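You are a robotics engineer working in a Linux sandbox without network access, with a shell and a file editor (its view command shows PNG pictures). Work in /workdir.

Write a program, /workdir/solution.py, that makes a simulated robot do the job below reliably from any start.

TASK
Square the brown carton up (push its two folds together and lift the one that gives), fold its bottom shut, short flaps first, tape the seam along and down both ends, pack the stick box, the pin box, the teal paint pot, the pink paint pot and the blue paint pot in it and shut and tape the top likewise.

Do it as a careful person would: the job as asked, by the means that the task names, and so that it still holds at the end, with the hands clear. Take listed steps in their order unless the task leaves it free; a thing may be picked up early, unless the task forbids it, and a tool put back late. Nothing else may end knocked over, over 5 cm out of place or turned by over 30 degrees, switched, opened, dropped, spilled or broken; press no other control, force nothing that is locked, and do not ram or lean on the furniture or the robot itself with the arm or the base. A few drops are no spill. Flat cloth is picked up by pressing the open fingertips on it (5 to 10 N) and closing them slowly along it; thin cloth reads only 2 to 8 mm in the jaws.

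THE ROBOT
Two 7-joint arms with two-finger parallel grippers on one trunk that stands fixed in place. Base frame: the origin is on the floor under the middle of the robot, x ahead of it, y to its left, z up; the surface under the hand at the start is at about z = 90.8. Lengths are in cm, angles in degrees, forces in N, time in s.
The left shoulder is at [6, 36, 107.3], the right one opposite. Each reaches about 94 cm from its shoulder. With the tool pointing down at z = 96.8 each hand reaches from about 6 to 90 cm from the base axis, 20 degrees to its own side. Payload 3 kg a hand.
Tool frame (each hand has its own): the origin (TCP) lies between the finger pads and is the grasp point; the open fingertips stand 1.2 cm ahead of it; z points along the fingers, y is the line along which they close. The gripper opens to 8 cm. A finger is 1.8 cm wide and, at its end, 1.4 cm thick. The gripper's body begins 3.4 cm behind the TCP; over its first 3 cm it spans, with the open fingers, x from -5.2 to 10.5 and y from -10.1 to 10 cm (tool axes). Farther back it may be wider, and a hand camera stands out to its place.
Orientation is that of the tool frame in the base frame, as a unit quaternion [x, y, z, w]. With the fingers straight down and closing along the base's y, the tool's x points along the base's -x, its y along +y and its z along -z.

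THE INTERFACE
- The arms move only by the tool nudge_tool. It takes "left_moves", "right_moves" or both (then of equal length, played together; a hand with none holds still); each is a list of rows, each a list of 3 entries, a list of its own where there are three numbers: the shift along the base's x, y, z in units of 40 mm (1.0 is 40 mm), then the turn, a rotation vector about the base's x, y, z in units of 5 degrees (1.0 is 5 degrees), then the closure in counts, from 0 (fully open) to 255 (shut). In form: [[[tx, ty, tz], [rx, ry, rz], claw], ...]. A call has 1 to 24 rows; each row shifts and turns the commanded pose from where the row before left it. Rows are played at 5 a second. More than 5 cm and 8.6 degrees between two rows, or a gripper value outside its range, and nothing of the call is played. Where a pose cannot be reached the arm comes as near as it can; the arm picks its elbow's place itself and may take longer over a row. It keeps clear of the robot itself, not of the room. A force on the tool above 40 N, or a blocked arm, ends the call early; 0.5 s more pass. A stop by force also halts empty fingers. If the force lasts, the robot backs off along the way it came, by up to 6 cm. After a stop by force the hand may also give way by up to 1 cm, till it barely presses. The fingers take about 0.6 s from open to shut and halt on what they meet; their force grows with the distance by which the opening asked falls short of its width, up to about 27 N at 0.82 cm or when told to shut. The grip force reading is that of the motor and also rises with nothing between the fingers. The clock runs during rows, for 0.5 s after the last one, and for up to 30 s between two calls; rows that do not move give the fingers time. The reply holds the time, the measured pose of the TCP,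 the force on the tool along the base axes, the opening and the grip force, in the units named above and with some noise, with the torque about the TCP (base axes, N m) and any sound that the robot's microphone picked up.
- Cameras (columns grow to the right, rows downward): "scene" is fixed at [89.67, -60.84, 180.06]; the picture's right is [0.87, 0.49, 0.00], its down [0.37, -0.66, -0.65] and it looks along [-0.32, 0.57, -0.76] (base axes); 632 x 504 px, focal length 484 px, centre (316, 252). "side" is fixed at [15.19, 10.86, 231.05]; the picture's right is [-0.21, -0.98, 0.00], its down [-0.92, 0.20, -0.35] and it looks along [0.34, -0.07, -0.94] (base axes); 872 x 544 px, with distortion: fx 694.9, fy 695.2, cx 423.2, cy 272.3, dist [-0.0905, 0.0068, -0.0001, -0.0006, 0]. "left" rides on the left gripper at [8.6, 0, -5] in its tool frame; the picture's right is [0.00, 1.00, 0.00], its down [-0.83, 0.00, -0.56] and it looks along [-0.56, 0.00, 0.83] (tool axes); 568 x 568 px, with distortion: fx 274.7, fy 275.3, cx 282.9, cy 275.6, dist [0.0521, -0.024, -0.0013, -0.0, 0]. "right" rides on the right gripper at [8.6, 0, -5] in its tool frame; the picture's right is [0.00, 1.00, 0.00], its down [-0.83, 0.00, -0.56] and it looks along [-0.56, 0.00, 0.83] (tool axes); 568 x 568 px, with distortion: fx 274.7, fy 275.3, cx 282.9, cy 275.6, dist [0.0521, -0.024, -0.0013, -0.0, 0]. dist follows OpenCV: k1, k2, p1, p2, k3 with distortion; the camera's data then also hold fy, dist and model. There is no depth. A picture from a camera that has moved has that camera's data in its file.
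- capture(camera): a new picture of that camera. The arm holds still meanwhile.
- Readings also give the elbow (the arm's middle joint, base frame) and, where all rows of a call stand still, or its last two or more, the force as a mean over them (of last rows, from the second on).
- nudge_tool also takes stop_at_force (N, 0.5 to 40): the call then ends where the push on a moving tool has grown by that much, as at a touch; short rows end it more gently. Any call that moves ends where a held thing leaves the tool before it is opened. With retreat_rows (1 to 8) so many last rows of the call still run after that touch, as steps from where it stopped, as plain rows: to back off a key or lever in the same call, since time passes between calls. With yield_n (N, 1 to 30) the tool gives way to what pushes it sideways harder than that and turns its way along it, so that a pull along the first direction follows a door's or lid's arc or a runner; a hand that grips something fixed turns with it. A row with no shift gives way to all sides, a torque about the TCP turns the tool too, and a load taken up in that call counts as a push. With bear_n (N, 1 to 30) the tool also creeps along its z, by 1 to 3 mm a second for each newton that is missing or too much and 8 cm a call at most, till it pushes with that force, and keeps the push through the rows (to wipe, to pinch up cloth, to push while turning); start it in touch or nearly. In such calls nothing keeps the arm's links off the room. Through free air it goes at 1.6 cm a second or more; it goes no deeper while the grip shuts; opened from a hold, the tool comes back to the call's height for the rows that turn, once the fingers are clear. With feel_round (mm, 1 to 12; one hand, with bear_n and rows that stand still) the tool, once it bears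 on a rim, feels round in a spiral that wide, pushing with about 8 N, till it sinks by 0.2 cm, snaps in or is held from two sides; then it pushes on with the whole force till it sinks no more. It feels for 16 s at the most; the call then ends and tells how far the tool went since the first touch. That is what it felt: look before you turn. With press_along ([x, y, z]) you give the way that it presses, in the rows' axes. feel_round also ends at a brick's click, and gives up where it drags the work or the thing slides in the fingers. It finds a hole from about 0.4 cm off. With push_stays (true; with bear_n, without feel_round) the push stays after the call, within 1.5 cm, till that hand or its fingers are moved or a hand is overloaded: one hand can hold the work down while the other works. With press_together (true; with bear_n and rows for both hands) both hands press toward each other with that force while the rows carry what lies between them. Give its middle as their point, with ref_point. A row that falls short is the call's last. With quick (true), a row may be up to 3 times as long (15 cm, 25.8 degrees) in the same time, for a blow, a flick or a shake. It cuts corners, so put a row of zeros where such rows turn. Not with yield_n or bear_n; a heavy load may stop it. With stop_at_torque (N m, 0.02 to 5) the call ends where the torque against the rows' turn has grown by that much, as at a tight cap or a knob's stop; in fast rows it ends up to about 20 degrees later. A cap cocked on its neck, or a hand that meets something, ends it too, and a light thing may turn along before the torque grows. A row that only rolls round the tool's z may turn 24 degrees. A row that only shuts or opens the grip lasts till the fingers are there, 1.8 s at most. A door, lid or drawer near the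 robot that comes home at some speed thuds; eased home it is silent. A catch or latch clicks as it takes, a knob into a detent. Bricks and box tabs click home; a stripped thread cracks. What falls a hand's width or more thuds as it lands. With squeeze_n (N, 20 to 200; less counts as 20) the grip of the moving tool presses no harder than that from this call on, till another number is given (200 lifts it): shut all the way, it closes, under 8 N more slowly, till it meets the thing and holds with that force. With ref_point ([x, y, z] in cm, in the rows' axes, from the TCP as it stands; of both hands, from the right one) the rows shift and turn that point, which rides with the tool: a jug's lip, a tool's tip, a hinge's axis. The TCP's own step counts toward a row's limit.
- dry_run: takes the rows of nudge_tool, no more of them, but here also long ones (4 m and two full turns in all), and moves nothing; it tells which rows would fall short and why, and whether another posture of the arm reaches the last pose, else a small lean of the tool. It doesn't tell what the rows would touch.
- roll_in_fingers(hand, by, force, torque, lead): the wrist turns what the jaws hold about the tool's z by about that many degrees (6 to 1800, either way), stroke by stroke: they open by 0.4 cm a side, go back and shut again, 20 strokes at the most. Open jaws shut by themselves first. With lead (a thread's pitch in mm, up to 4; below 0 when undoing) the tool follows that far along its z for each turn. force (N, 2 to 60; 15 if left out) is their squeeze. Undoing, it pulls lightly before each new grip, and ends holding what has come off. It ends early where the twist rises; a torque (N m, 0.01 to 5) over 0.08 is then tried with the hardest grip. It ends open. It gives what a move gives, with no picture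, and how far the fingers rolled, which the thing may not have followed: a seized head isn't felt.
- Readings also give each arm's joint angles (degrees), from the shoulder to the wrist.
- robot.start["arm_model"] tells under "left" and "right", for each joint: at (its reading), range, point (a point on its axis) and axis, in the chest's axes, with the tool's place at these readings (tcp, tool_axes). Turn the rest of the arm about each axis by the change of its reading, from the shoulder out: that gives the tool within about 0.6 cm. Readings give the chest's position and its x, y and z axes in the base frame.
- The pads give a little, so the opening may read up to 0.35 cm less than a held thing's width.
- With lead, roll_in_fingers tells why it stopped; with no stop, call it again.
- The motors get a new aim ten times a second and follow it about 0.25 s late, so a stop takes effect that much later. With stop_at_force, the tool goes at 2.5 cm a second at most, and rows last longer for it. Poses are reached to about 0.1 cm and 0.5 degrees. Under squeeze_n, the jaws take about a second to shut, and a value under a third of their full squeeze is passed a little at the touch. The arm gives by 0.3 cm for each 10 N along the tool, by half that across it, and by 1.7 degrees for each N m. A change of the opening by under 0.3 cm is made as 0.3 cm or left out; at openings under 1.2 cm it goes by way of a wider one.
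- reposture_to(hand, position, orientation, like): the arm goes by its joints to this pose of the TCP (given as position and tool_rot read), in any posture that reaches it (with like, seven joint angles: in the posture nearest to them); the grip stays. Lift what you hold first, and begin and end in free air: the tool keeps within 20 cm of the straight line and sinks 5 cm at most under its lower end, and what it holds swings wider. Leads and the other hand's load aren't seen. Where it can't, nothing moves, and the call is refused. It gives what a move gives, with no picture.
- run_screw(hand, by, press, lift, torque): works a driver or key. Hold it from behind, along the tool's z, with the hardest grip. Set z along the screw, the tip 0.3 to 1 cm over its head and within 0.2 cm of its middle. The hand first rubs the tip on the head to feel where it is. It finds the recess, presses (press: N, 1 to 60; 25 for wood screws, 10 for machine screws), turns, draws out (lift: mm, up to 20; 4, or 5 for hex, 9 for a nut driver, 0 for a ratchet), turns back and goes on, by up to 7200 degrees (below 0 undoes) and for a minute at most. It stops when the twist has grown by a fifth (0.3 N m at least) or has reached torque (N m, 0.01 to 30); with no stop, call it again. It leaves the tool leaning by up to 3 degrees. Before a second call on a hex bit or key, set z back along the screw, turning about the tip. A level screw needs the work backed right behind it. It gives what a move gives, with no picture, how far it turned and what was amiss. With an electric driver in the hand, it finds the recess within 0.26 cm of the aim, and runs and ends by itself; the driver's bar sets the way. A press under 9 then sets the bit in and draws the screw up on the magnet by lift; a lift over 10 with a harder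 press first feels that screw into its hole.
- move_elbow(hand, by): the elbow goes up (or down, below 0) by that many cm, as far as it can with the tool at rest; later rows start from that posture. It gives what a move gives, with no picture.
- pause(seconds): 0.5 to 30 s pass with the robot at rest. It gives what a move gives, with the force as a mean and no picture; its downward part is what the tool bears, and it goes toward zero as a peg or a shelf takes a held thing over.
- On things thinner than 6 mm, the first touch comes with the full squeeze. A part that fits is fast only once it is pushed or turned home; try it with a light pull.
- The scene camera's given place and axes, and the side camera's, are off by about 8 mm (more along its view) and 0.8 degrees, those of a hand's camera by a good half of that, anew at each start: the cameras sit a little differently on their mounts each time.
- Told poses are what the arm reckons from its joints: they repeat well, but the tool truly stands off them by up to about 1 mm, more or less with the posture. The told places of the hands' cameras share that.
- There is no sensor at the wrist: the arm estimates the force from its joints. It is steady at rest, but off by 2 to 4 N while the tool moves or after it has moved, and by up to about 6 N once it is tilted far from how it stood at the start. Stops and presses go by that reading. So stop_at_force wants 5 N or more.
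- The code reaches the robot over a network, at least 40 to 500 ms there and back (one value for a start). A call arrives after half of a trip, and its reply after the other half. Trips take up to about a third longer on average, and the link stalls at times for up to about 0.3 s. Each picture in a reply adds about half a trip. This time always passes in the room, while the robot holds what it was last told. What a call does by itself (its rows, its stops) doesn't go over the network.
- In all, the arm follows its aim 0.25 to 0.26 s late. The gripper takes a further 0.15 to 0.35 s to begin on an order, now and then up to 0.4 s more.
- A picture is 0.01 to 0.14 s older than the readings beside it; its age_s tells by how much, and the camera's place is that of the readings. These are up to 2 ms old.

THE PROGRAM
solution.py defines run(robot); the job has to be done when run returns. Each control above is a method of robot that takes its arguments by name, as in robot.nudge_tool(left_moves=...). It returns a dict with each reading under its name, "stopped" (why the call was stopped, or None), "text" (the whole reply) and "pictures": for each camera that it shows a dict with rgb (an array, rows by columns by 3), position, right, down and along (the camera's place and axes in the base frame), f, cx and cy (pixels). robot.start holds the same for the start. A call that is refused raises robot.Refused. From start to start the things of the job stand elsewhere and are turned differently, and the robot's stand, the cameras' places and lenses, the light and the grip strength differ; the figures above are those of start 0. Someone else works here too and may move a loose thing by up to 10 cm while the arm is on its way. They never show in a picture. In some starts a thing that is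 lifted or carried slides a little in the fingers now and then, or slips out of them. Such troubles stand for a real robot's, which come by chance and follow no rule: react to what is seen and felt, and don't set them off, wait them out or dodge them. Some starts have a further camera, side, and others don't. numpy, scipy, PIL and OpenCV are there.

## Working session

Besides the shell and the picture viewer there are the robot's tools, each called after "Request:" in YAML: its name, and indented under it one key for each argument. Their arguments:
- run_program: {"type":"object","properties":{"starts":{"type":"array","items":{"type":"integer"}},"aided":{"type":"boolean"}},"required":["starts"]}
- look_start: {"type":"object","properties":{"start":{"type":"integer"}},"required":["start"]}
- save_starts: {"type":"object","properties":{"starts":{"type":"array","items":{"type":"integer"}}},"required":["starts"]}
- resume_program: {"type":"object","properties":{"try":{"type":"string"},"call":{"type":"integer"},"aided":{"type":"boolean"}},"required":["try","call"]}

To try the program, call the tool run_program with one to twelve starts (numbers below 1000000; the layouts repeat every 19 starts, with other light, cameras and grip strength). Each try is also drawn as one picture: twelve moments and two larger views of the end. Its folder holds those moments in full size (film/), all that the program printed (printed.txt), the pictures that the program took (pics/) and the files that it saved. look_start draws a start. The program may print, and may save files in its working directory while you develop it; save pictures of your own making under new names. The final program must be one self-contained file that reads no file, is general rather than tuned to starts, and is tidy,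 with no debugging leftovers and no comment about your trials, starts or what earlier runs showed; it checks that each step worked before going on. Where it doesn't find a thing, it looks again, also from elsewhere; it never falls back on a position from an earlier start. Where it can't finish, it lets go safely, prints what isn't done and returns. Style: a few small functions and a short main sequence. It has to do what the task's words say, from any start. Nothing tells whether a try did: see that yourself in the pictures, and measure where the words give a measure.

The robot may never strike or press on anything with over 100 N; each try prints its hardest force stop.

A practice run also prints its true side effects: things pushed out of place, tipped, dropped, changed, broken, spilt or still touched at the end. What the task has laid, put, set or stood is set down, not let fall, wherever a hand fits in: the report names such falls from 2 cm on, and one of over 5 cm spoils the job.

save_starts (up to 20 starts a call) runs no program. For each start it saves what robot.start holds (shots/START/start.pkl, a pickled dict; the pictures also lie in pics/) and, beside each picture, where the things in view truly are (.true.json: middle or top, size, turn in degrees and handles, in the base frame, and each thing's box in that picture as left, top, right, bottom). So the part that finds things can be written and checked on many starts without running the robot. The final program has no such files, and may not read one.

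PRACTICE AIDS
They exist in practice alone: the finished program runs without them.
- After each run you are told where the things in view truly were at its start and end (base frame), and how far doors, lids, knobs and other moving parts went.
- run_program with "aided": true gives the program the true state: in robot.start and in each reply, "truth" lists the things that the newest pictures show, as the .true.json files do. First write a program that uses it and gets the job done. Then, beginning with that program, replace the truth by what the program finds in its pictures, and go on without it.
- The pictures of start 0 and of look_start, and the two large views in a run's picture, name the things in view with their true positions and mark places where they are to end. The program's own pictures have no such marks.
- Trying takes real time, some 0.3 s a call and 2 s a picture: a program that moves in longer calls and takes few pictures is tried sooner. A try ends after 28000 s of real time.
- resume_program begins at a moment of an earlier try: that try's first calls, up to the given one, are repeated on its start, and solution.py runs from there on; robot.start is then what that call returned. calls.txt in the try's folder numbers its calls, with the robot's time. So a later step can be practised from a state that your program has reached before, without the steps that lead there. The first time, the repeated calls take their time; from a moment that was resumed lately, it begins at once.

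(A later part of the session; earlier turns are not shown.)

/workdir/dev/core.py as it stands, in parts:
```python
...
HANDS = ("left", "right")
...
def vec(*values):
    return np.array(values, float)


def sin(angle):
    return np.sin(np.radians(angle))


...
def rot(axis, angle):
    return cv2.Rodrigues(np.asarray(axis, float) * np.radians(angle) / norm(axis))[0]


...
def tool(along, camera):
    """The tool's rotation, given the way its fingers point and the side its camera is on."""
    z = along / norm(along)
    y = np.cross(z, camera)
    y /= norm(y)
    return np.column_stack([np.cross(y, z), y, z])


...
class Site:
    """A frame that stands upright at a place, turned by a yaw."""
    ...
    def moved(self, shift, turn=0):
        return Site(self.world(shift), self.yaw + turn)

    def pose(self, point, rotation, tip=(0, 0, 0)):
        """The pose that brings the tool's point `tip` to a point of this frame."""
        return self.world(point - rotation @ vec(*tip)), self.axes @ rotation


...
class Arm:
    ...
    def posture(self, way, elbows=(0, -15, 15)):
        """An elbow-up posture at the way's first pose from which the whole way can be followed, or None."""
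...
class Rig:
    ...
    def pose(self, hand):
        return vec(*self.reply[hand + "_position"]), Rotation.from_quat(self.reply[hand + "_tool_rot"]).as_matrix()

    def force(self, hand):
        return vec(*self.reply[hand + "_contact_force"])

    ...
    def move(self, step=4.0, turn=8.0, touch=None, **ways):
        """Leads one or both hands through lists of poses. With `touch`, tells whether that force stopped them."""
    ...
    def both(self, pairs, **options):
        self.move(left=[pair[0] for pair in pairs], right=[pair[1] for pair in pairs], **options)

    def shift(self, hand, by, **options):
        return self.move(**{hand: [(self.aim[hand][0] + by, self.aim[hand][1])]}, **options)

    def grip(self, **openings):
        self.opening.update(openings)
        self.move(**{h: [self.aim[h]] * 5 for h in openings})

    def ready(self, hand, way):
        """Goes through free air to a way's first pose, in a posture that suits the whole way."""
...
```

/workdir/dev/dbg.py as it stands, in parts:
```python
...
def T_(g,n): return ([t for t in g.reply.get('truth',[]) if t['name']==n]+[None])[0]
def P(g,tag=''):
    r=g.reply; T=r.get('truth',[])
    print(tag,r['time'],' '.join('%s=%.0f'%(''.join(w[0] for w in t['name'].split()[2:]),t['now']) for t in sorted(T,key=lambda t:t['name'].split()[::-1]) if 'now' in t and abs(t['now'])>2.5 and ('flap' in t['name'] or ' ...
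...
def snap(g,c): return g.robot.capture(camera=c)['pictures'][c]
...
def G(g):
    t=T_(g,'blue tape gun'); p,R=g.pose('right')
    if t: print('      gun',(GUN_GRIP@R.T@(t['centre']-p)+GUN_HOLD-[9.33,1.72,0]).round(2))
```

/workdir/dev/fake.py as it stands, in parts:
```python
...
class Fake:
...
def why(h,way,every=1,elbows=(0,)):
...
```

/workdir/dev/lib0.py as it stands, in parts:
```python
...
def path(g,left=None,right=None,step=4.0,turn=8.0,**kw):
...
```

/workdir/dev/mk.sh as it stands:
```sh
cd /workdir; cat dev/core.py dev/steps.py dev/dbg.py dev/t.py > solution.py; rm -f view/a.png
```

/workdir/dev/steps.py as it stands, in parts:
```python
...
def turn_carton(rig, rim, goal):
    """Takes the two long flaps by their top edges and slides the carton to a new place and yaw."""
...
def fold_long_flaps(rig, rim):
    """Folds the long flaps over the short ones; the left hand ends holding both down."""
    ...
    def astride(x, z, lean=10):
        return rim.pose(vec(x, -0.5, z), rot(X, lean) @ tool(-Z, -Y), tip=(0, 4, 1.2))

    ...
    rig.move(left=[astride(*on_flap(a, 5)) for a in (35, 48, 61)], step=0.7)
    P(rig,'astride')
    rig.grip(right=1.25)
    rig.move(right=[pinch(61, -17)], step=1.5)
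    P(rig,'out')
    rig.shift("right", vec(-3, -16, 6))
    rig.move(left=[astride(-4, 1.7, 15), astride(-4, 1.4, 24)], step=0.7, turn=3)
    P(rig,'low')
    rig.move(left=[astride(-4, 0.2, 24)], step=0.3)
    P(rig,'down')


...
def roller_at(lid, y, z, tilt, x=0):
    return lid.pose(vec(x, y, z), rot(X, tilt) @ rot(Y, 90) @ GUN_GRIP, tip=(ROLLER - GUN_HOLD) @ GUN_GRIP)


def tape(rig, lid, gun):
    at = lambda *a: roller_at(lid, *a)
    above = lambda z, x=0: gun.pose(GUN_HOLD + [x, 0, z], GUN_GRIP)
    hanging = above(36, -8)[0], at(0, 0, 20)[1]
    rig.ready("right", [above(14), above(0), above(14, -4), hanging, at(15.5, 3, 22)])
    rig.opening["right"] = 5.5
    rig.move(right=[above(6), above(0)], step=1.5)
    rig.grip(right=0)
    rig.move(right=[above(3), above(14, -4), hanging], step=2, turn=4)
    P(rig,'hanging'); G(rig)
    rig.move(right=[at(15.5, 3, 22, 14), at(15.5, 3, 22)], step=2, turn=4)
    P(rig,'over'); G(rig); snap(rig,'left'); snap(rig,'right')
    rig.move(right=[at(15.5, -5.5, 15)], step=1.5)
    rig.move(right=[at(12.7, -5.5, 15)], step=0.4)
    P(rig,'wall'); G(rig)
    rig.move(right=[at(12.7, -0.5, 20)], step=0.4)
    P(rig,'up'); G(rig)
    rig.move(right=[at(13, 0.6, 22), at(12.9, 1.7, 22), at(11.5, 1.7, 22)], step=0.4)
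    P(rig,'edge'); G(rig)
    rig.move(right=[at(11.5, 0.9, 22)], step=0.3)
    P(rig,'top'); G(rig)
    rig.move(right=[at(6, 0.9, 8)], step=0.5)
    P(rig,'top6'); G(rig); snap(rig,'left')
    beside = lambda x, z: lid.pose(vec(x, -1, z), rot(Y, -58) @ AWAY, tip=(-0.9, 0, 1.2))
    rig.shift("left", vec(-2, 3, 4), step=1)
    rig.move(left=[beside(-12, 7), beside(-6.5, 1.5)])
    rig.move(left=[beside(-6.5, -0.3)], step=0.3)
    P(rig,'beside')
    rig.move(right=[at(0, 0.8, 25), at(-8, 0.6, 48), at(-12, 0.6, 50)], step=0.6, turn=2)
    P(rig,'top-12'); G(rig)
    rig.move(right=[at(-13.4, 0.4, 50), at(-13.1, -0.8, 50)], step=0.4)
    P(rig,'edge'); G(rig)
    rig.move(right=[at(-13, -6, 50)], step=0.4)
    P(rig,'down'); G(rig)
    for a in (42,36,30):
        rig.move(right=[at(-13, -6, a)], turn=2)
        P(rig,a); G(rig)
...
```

View /workdir/view/a.png

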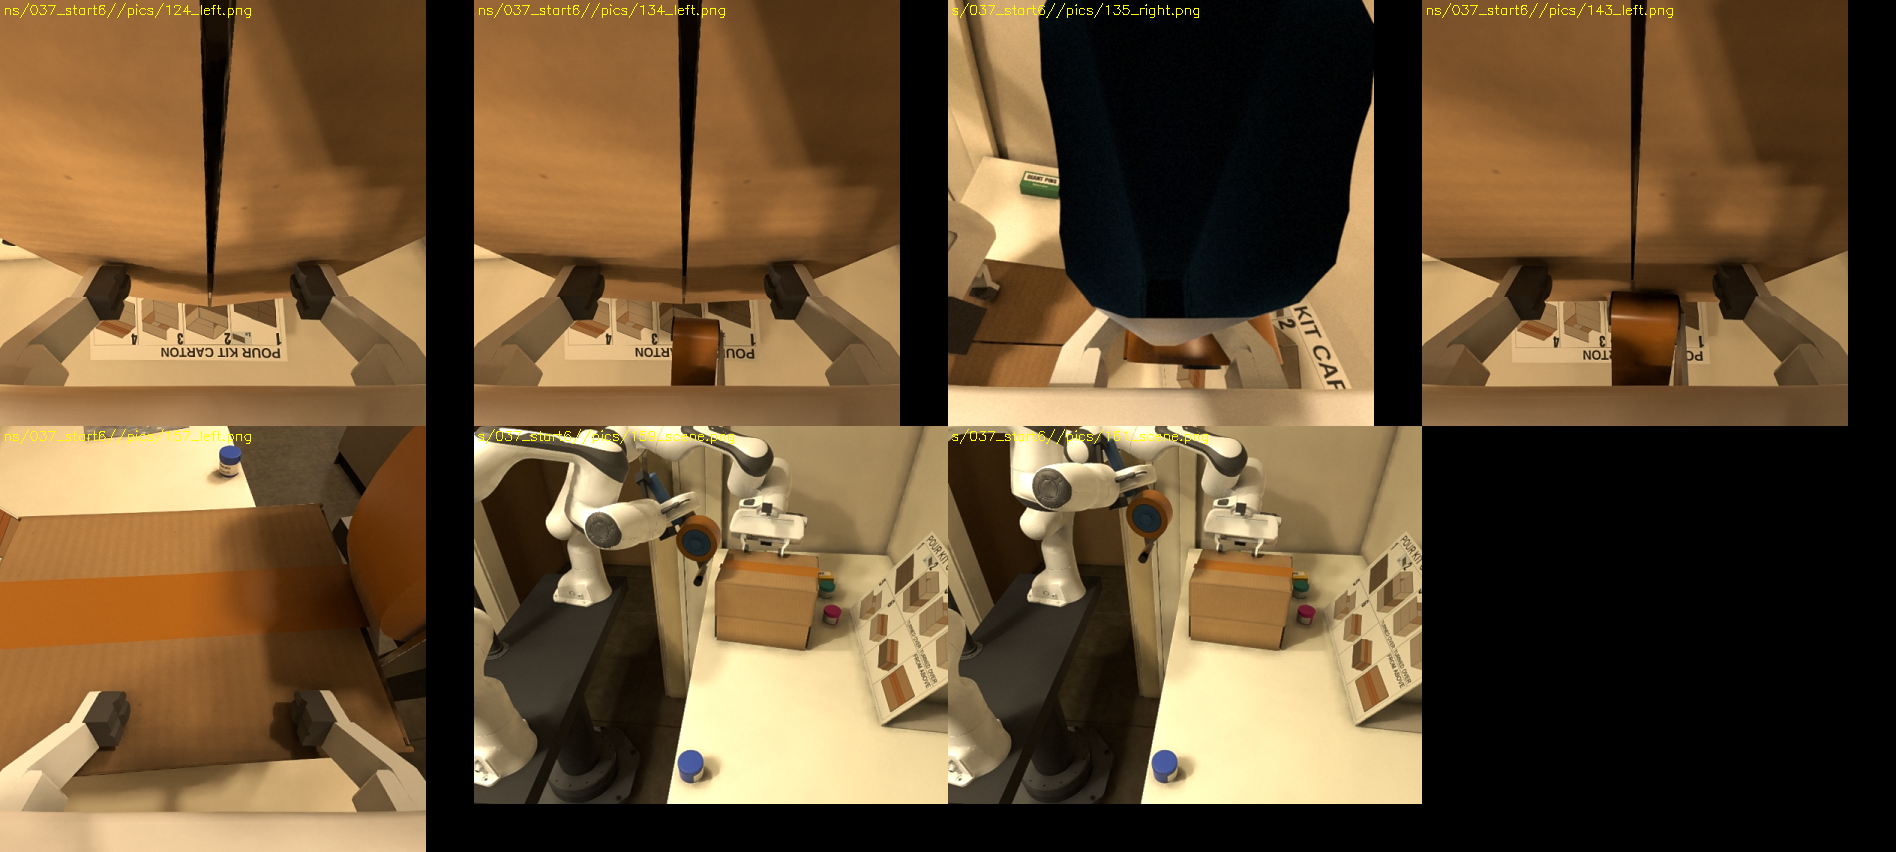

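```bash
cd /workdir
python3 - <<'E'
s=open('dev/core.py').read()
s=s.replace('''    def grip(self, **openings):''','''    def press(self, hand, force):
        """Presses down until the hand bears about this force."""
        for _ in range(8):
            missing = force - self.force(hand)[2]
            if missing < 1.5:
                break
            self.shift(hand, -Z * min(0.5, missing / 22))

    def grip(self, **openings):''')
open('dev/core.py','w').write(s)
s=open('dev/steps.py').read()
s=s.replace("""    rig.move(left=[astride(-4, 0.2, 24)], step=0.3)
""","""    rig.move(left=[astride(-4, 0.2, 24)], step=0.3)
    rig.press("left", 18)
""")
s=s.replace("at(12.7, -5.5, 15)","at(12, -6.5, 15)").replace("at(15.5, -5.5, 15)","at(15.5, -6.5, 15)").replace("at(12.7, -0.5, 20)","at(12, -0.5, 20)").replace("[at(13, 0.6, 22),","[at(12.9, -0.1, 22), at(13, 0.6, 22),")
s=s.replace("""    P(rig,'beside')""","""    rig.press("left", 16)
    P(rig,'beside')""")
i=s.index("    rig.move(right=[at(0, 0.8, 25)")
s=s[:i]+'''    rig.move(right=[at(0, 0.7, 25)], step=0.6, turn=2); P(rig,'top0')
    rig.move(right=[at(-8, 0.3, 45)], step=0.6, turn=2); P(rig,'top-8')
    rig.move(right=[at(-12.3, 0.1, 55)], step=0.6, turn=2)
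    P(rig,'top-12'); G(rig)
    rig.move(right=[at(-13.6, 0.2, 58), at(-12.7, -0.8, 60)], step=0.4)
    P(rig,'edge')
    rig.move(right=[at(-12.5, -3.5, 60)], step=0.4); P(rig,'down')
    rig.move(right=[at(-12.5, -7, 60)], step=0.4); P(rig,'down'); G(rig)
    for a in (48,42,37):
        rig.move(right=[at(-13, -7, a)], turn=2)
        P(rig,a)
    rig.move(right=[at(-17, -6, 37), at(-19, 0, 20, 10)], step=1.5)
    rig.shift("left", vec(-2, 5, 8), step=2)
    rig.move(right=[hanging, above(14, -4), above(3)], step=2, turn=4); G(rig)
    rig.move(right=[above(0)], step=0.4); P(rig,'laid'); G(rig)
    rig.grip(right=5)
    rig.move(right=[above(14)], step=2); print(T_(rig,'blue tape gun'))


# ---------------------------------------------------------------- turning over

def tip_over(rig, foot, length, height, hold):
    """Takes the carton between both hands by its long walls and tips it a quarter turn away from the robot.

    `foot` lies under the middle of its near face, and does so again afterwards.
    """
    def hands(angle, lift, gap):
        tip = rot(X, -angle)
        at = vec(0, 0, length * sin(angle) + lift) + tip @ hold
        return [foot.pose(at + side * (8.85 + gap) * X, tip @ tool(Y - side * X, side * X), tip=(-0.9, 0, 1.2))
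                for side in (-1, 1)]
    way = [hands(angle, 1.5, -0.4) for angle in range(0, 91, 6)]
    for i, hand in enumerate(HANDS):
        rig.ready(hand, [pair[i] for pair in [hands(0, 14, 5)] + way])
    rig.opening.update(left=3, right=3)
    rig.both([hands(0, 0, 2.5)], step=2)
    rig.both([hands(0, 0, -0.4)], step=0.4); P(rig,'squeeze')
    rig.both(way, step=1.5); P(rig,'tipped')
    rig.both([hands(90, -0.1, -0.4)], step=0.3); P(rig,'set')
    rig.both([hands(90, 0, 1), hands(90, 3, 4), hands(90, 12, 5)], step=1.5); P(rig,'free')


def flare(rig, rim):
    def spread(out, z):
        left, right = rot(X, -30) @ tool(-Z, Y), rot(X, -15) @ tool(-Z, -Y)
        return rim.pose(vec(8.67 + out, 3, z), left), rim.pose(vec(-8.67 - out, -3, z), right)
    for i, hand in enumerate(HANDS):
        rig.ready(hand, [spread(1.5, 14)[i], spread(6, 6)[i]])
    rig.opening.update(left=6, right=6)
    rig.both([spread(1.5, 7)], step=1.5)
    for o,z in ((4,7),(5,7),(6,6.7),(7.2,6.2)):
        rig.both([spread(o, z)], step=.7); P(rig,o)
    rig.both([spread(3, 7),spread(3, 13)], step=1); P(rig,'flared')
'''
s=s.replace("""    at = lambda *a: roller_at(lid, *a)""","""    at = lambda y, z, t, x=0: roller_at(lid, y, z, t, x + 1)""")
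open('dev/steps.py','w').write(s)
s=open('dev/dbg.py').read()
s=s.replace(">.15])",">.55])")
open('dev/dbg.py','w').write(s)
E
cat > dev/t.py <<'E'
def main(g,c=(68.5,-3)):
    rim=Site([67.1,-2.35,92+18.6],1.6); goal=Site([*c,110.6],80)
    turn_carton(g,rim,goal)
    g.shift('right',vec(-12,-8,3))
    fold_long_flaps(g,goal.moved([0,0,0],-180))
    lid=Site([c[0]+.65,c[1]-.35,110.95],-101)
    tape(g,lid,Site([67.9,-50.7,94.9],8))
    foot=lid.moved([0,-12.35,-18.95])
    tip_over(g,foot,24.7,18.95,vec(0,12.35,15.5)); snap(g,'scene')
    tip_over(g,foot,18.95,24.7,vec(0,9.5,11))
    rim=foot.moved([0,12.35,10.45],180)
    flare(g,rim)
    turn_carton(g,rim,Site([66,0,102.45],0)); P(g,'end'); snap(g,'scene')
E
sh dev/mk.sh; python3 dev/fake.py | tail -28
```

```text
astride [30 27  3 72 -5 71 24] [  46    0   -3  129 -115   63 -104]
out [30 27  3 72 -5 71 24] [  50   -6    1  137 -109   69 -106]
low [ 32  18   1  91 -13  48  31] [  43  -36   -7  156 -117   56 -114]
down [ 32  20   1  96 -14  41  32] [  43  -36   -7  156 -117   56 -114]
   repo right [-13  13   0 102   8  48 -25]
hanging [ 32  20   1  96 -14  41  32] [-31  13  -4  85  71 105  55]
over [ 32  20   1  96 -14  41  32] [ 3 28 12 64 67 57 73]
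wall [ 32  20   1  96 -14  41  32] [ 2 27 14 77 72 55 68]
up [ 32  20   1  96 -14  41  32] [ 2 22 14 77 71 54 68]
edge [ 32  20   1  96 -14  41  32] [ 2 19 14 78 71 54 68]
top [ 32  20   1  96 -14  41  32] [ 2 19 14 79 72 54 67]
top6 [ 32  20   1  96 -14  41  32] [ 2 20 13 77 70 59 82]
beside [11 28  3 87 60 72 69] [ 2 20 13 77 70 59 82]
top0 [11 28  3 87 60 72 69] [  3  -1  17 107  83  49  56]
top-8 [11 28  3 87 60 72 69] [  9 -22  21 131 104  39  26]
top-12 [11 28  3 87 60 72 69] [ 12 -31  26 141 117  36  10]
edge [11 28  3 87 60 72 69] [ 11 -33  28 144 125  36   0]
down [11 28  3 87 60 72 69] [ 10 -31  29 146 129  38  -4]
down [11 28  3 87 60 72 69] [  9 -29  31 148 134  40 -10]
48 [11 28  3 87 60 72 69] [ 11 -27  26 143 121  39   9]
42 [11 28  3 87 60 72 69] [ 11 -25  24 140 115  39  18]
37 [11 28  3 87 60 72 69] [ 10 -23  22 138 110  40  26]
laid [ 8 19  2 90 58 80 72] [  9  25 -23 109  28  33 -40]
None
FAILED the left hand can't reach [ 74.   6. 106.] [('main', 406), ('tip_over', 359), ('ready', 203)]
 [ 8 19  2 90 58 80 72] [ 12  15 -28 102  18  49 -31]
 l p [ 67.51   8.75 116.05] aim [ 67.51   8.75 116.05] T [0.0, 0.0, 0.0] q [8, 19, 2, 90, 58, 80, 72]
 r p [ 72.26 -50.09 108.9 ] aim [ 72.26 -50.09 108.9 ] T [0.0, 0.0, 0.0] q [12, 15, -28, 102, 18, 49, -31]
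```

```bash
cd /workdir; cat > /tmp/a.py <<'E'
import sys; sys.path.insert(0,'/workdir/dev')
from fake import *; from solution import *
f=Fake()
s=lambda q: None if q is None else q.astype(int)
for c,yaw in (((69,-3),-100),((62,-8),-100),((70,4),-100),((62,4),-100)):
  foot=Site([*c,92],yaw).moved([0,-12.35,0])
  for length,hold in ((24.7,vec(0,12.35,15.5)),(18.95,vec(0,9.5,11))):
   for pitch in (0,20,30):
    def hands(angle, lift, gap):
        tip = rot(X, -angle)
        at = vec(0, 0, length * sin(angle) + lift) + tip @ hold
        return [foot.pose(at + side * (8.85 + gap) * X, tip @rot(X,-pitch)@ tool(Y - side * X, side * X), tip=(-0.9, 0, 1.2)) for side in (-1, 1)]
    way=[hands(0,14,5)]+[hands(a,1.5,0) for a in range(0,91,15)]
    print(c,length,pitch,*[s(f.arm[h].posture([w[i] for w in way],(0,-15,15,30,-30))) for i,h in enumerate(HANDS)])
    if c==(69,-3) and length>20 and pitch==0: why('left',[w[0] for w in way],2)
E
python3 /tmp/a.py
```

```text
(69, -3) 24.7 0 None None
(69, -3) 24.7 20 [  28    5  -14  109   97   42 -186] None
(69, -3) 24.7 30 None [  17   -7    0  122   97   20 -173]
(69, -3) 18.95 0 None None
(69, -3) 18.95 20 None None
(69, -3) 18.95 30 [  14    3    0  115   90   41 -177] None
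(62, -8) 24.7 0 None None
(62, -8) 24.7 20 None None
(62, -8) 24.7 30 [  22   -2    0  117   89   33 -171] [  -4  -22   14  136   97   30 -171]
(62, -8) 18.95 0 None None
(62, -8) 18.95 20 None [ -20  -28   30  145  121   38 -195]
(62, -8) 18.95 30 [  23   -4    0  124   97   33 -180] None
(70, 4) 24.7 0 None None
(70, 4) 24.7 20 [   6    4    0  109   92   48 -186] None
(70, 4) 24.7 30 None [  40   -1  -15  115  100   12 -174]
(70, 4) 18.95 0 None None
(70, 4) 18.95 20 None None
(70, 4) 18.95 30 [   5    2    0  115   86   48 -178] None
(62, 4) 24.7 0 None None
(62, 4) 24.7 20 None [  -4  -16   29  128  129   17 -201]
(62, 4) 24.7 30 [   7   -8    0  123   84   47 -173] None
(62, 4) 18.95 0 None None
(62, 4) 18.95 20 None None
(62, 4) 18.95 30 [   7  -10    0  130   88   47 -180] [  -1  -17   30  133  123   16 -188]
```

```bash
cd /workdir; ls; ls dev; cat dev/core.py
```

```text
dev
pics
runs
shots
solution.py
start0
view
cam.py
core.py
crop.py
dbg.py
fake.py
kin.py
last.sh
lastc.py
lib0.py
mk.sh
mont.py
off.py
steps.py
t.py
t_long1.py
t_long2.py
t_pinch.py
t_short.py
t_square.py
t_stand.py
"""Erects a flat carton, tapes its bottom, packs five things in it and tapes its top.

Lengths are in cm, angles in degrees, forces in N. A pose is a pair (position, rotation matrix).
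"""
import cv2
import numpy as np
from scipy.optimize import least_squares, minimize
from scipy.spatial.transform import Rotation

HANDS = ("left", "right")
X, Y, Z = np.eye(3)


class Failed(Exception):
    """A step did not work."""


class Slipped(Failed):
    """A held thing left the fingers."""


# ---------------------------------------------------------------- geometry

def vec(*values):
    return np.array(values, float)


def sin(angle):
    return np.sin(np.radians(angle))


def cos(angle):
    return np.cos(np.radians(angle))


def norm(v):
    return np.linalg.norm(v, axis=-1)


def rot(axis, angle):
    return cv2.Rodrigues(np.asarray(axis, float) * np.radians(angle) / norm(axis))[0]


def turn_between(start, end):
    return Rotation.from_matrix(end @ start.T).as_rotvec(degrees=True)


def tool(along, camera):
    """The tool's rotation, given the way its fingers point and the side its camera is on."""
    z = along / norm(along)
    y = np.cross(z, camera)
    y /= norm(y)
    return np.column_stack([np.cross(y, z), y, z])


def between(start, end, step, turn):
    """Poses from start (left out) to end, at most `step` and `turn` apart."""
    shift, twist = end[0] - start[0], turn_between(start[1], end[1])
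    n = int(np.ceil(max(norm(shift) / step, norm(twist) / turn, 1) - 1e-6))
    return [(start[0] + shift * k, Rotation.from_rotvec(twist * k, degrees=True).as_matrix() @ start[1])
            for k in np.arange(1, n + 1) / n]


class Site:
    """A frame that stands upright at a place, turned by a yaw."""

    def __init__(self, at, yaw):
        self.at, self.yaw, self.axes = vec(*at), yaw, rot(Z, yaw)

    def world(self, points):
        return self.at + np.asarray(points, float) @ self.axes.T

    def local(self, points):
        return (np.asarray(points, float) - self.at) @ self.axes

    def moved(self, shift, turn=0):
        return Site(self.world(shift), self.yaw + turn)

    def pose(self, point, rotation, tip=(0, 0, 0)):
        """The pose that brings the tool's point `tip` to a point of this frame."""
        return self.world(point - rotation @ vec(*tip)), self.axes @ rotation


# ---------------------------------------------------------------- arms

class Arm:
    """The kinematics of one arm, for choosing postures and testing reach."""

    def __init__(self, model, chest):
        self.model, self.chest = model, vec(*chest)
        self.low, self.high = np.array(model["range"], float).T + [[4], [-4]]
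        self.low[3] = 28
        self.shoulder = self.forward(model["at"])[2][1]

    def forward(self, joints):
        rotation, shift, points, axes = np.eye(3), self.chest, [], []
        for axis, point, angle, zero in zip(self.model["axis"], self.model["point"], joints, self.model["at"]):
            points.append(rotation @ point + shift)
            axes.append(rotation @ axis)
            rotation = rotation @ rot(axis, angle - zero)
            shift = points[-1] - rotation @ point
        return (rotation @ self.model["tcp"] + shift, rotation @ np.transpose(self.model["tool_axes"]),
                np.array(points), np.array(axes))

    def inverse(self, joints, pose, elbow=None):
        """The joints near the given ones that reach the pose, or None; `elbow` fixes the third joint."""
        for _ in range(40):
            tcp, rotation, points, axes = self.forward(joints)
            slope = np.vstack([np.cross(axes, tcp - points).T, 20 * axes.T])
            error = np.r_[pose[0] - tcp, 20 * np.radians(turn_between(rotation, pose[1]))]
            if elbow is not None:
                slope = np.vstack([slope, 20 * np.eye(7)[2]])
                error = np.r_[error, 20 * np.radians(elbow - joints[2])]
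            if norm(error) < 0.05:
                return joints
            step = np.degrees(slope.T @ np.linalg.solve(slope @ slope.T + np.eye(len(error)), error))
            joints = np.clip(joints + step * min(1, 25 / abs(step).max()), self.low, self.high)
        return None

    def follow(self, joints, way):
        """The joints along a way of poses, or None where it can't be followed."""
        trail = [joints]
        for start, end in zip(way, way[1:]):
            for pose in between(start, end, 5, 12):
                trail.append(self.inverse(trail[-1], pose))
                if trail[-1] is None:
                    return None
        return np.array(trail)

    def posture(self, way, elbows=(0, -15, 15)):
        """An elbow-up posture at the way's first pose from which the whole way can be followed, or None."""
        for elbow in elbows:
            for forearm in (0, -100, 100):
                for wrist in (-45, -150, 60):
                    joints = self.inverse(vec(20, 10, elbow, 100, forearm, 70, wrist), way[0], elbow)
                    if joints is not None and self.follow(joints, way) is not None:
                        return joints
        return None


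class Rig:
    """The robot, moved by absolute poses."""

    def __init__(self, robot):
        self.robot, self.reply = robot, robot.start
        self.arm = {h: Arm(robot.start["arm_model"][h], robot.start["chest position"]) for h in HANDS}
        self.aim = {h: self.pose(h) for h in HANDS}
        self.opening = {h: 8.0 for h in HANDS}

    def pose(self, hand):
        return vec(*self.reply[hand + "_position"]), Rotation.from_quat(self.reply[hand + "_tool_rot"]).as_matrix()

    def force(self, hand):
        return vec(*self.reply[hand + "_contact_force"])

    def width(self, hand):
        return self.reply[hand + "_gripper_width"]

    def move(self, step=4.0, turn=8.0, touch=None, **ways):
        """Leads one or both hands through lists of poses. With `touch`, tells whether that force stopped them."""
        rows = {h: [] for h in ways}
        for poses in zip(*ways.values()):
            n = max(len(between(self.aim[h], pose, step, turn)) for h, pose in zip(ways, poses))
            for h, pose in zip(ways, poses):
                shift, twist = pose[0] - self.aim[h][0], turn_between(self.aim[h][1], pose[1])
                rows[h] += [[list(shift / n / 4), list(twist / n / 5), round(255 * (1 - self.opening[h] / 8))]] * n
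                self.aim[h] = pose
        options = {"stop_at_force": touch} if touch else {}
        for first in range(0, max(map(len, rows.values())), 24):
            self.reply = self.robot.nudge_tool(**{h + "_moves": rows[h][first:first + 24] for h in ways}, **options)
            why = self.reply["stopped"] or "".join(str(v) for k, v in self.reply.items() if "reach" in k)
            if why:
                self.aim.update({h: self.pose(h) for h in ways})
                if "left the tool" in why:
                    raise Slipped(why)
                if touch and self.reply["stopped"]:
                    return True
                raise Failed("the arm was stopped: " + why)
        return False

    def both(self, pairs, **options):
        self.move(left=[pair[0] for pair in pairs], right=[pair[1] for pair in pairs], **options)

    def shift(self, hand, by, **options):
        return self.move(**{hand: [(self.aim[hand][0] + by, self.aim[hand][1])]}, **options)

    def press(self, hand, force):
        """Presses down until the hand bears about this force."""
        for _ in range(8):
            missing = force - self.force(hand)[2]
            if missing < 1.5:
                break
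            self.shift(hand, -Z * min(0.5, missing / 22))

    def grip(self, **openings):
        self.opening.update(openings)
        self.move(**{h: [self.aim[h]] * 5 for h in openings})

    def ready(self, hand, way):
        """Goes through free air to a way's first pose, in a posture that suits the whole way."""
        joints = self.arm[hand].posture(way)
        if joints is None:
            raise Failed(f"the {hand} hand can't reach {way[-1][0].round()}")
        self.reply = self.robot.reposture_to(hand=hand, position=list(way[0][0]), like=list(joints),
                                             orientation=list(Rotation.from_matrix(way[0][1]).as_quat()))
        self.aim[hand] = way[0]
        if self.reply["stopped"]:
            self.aim[hand] = self.pose(hand)
            raise (Slipped if "left the tool" in self.reply["stopped"] else Failed)(self.reply["stopped"])
```

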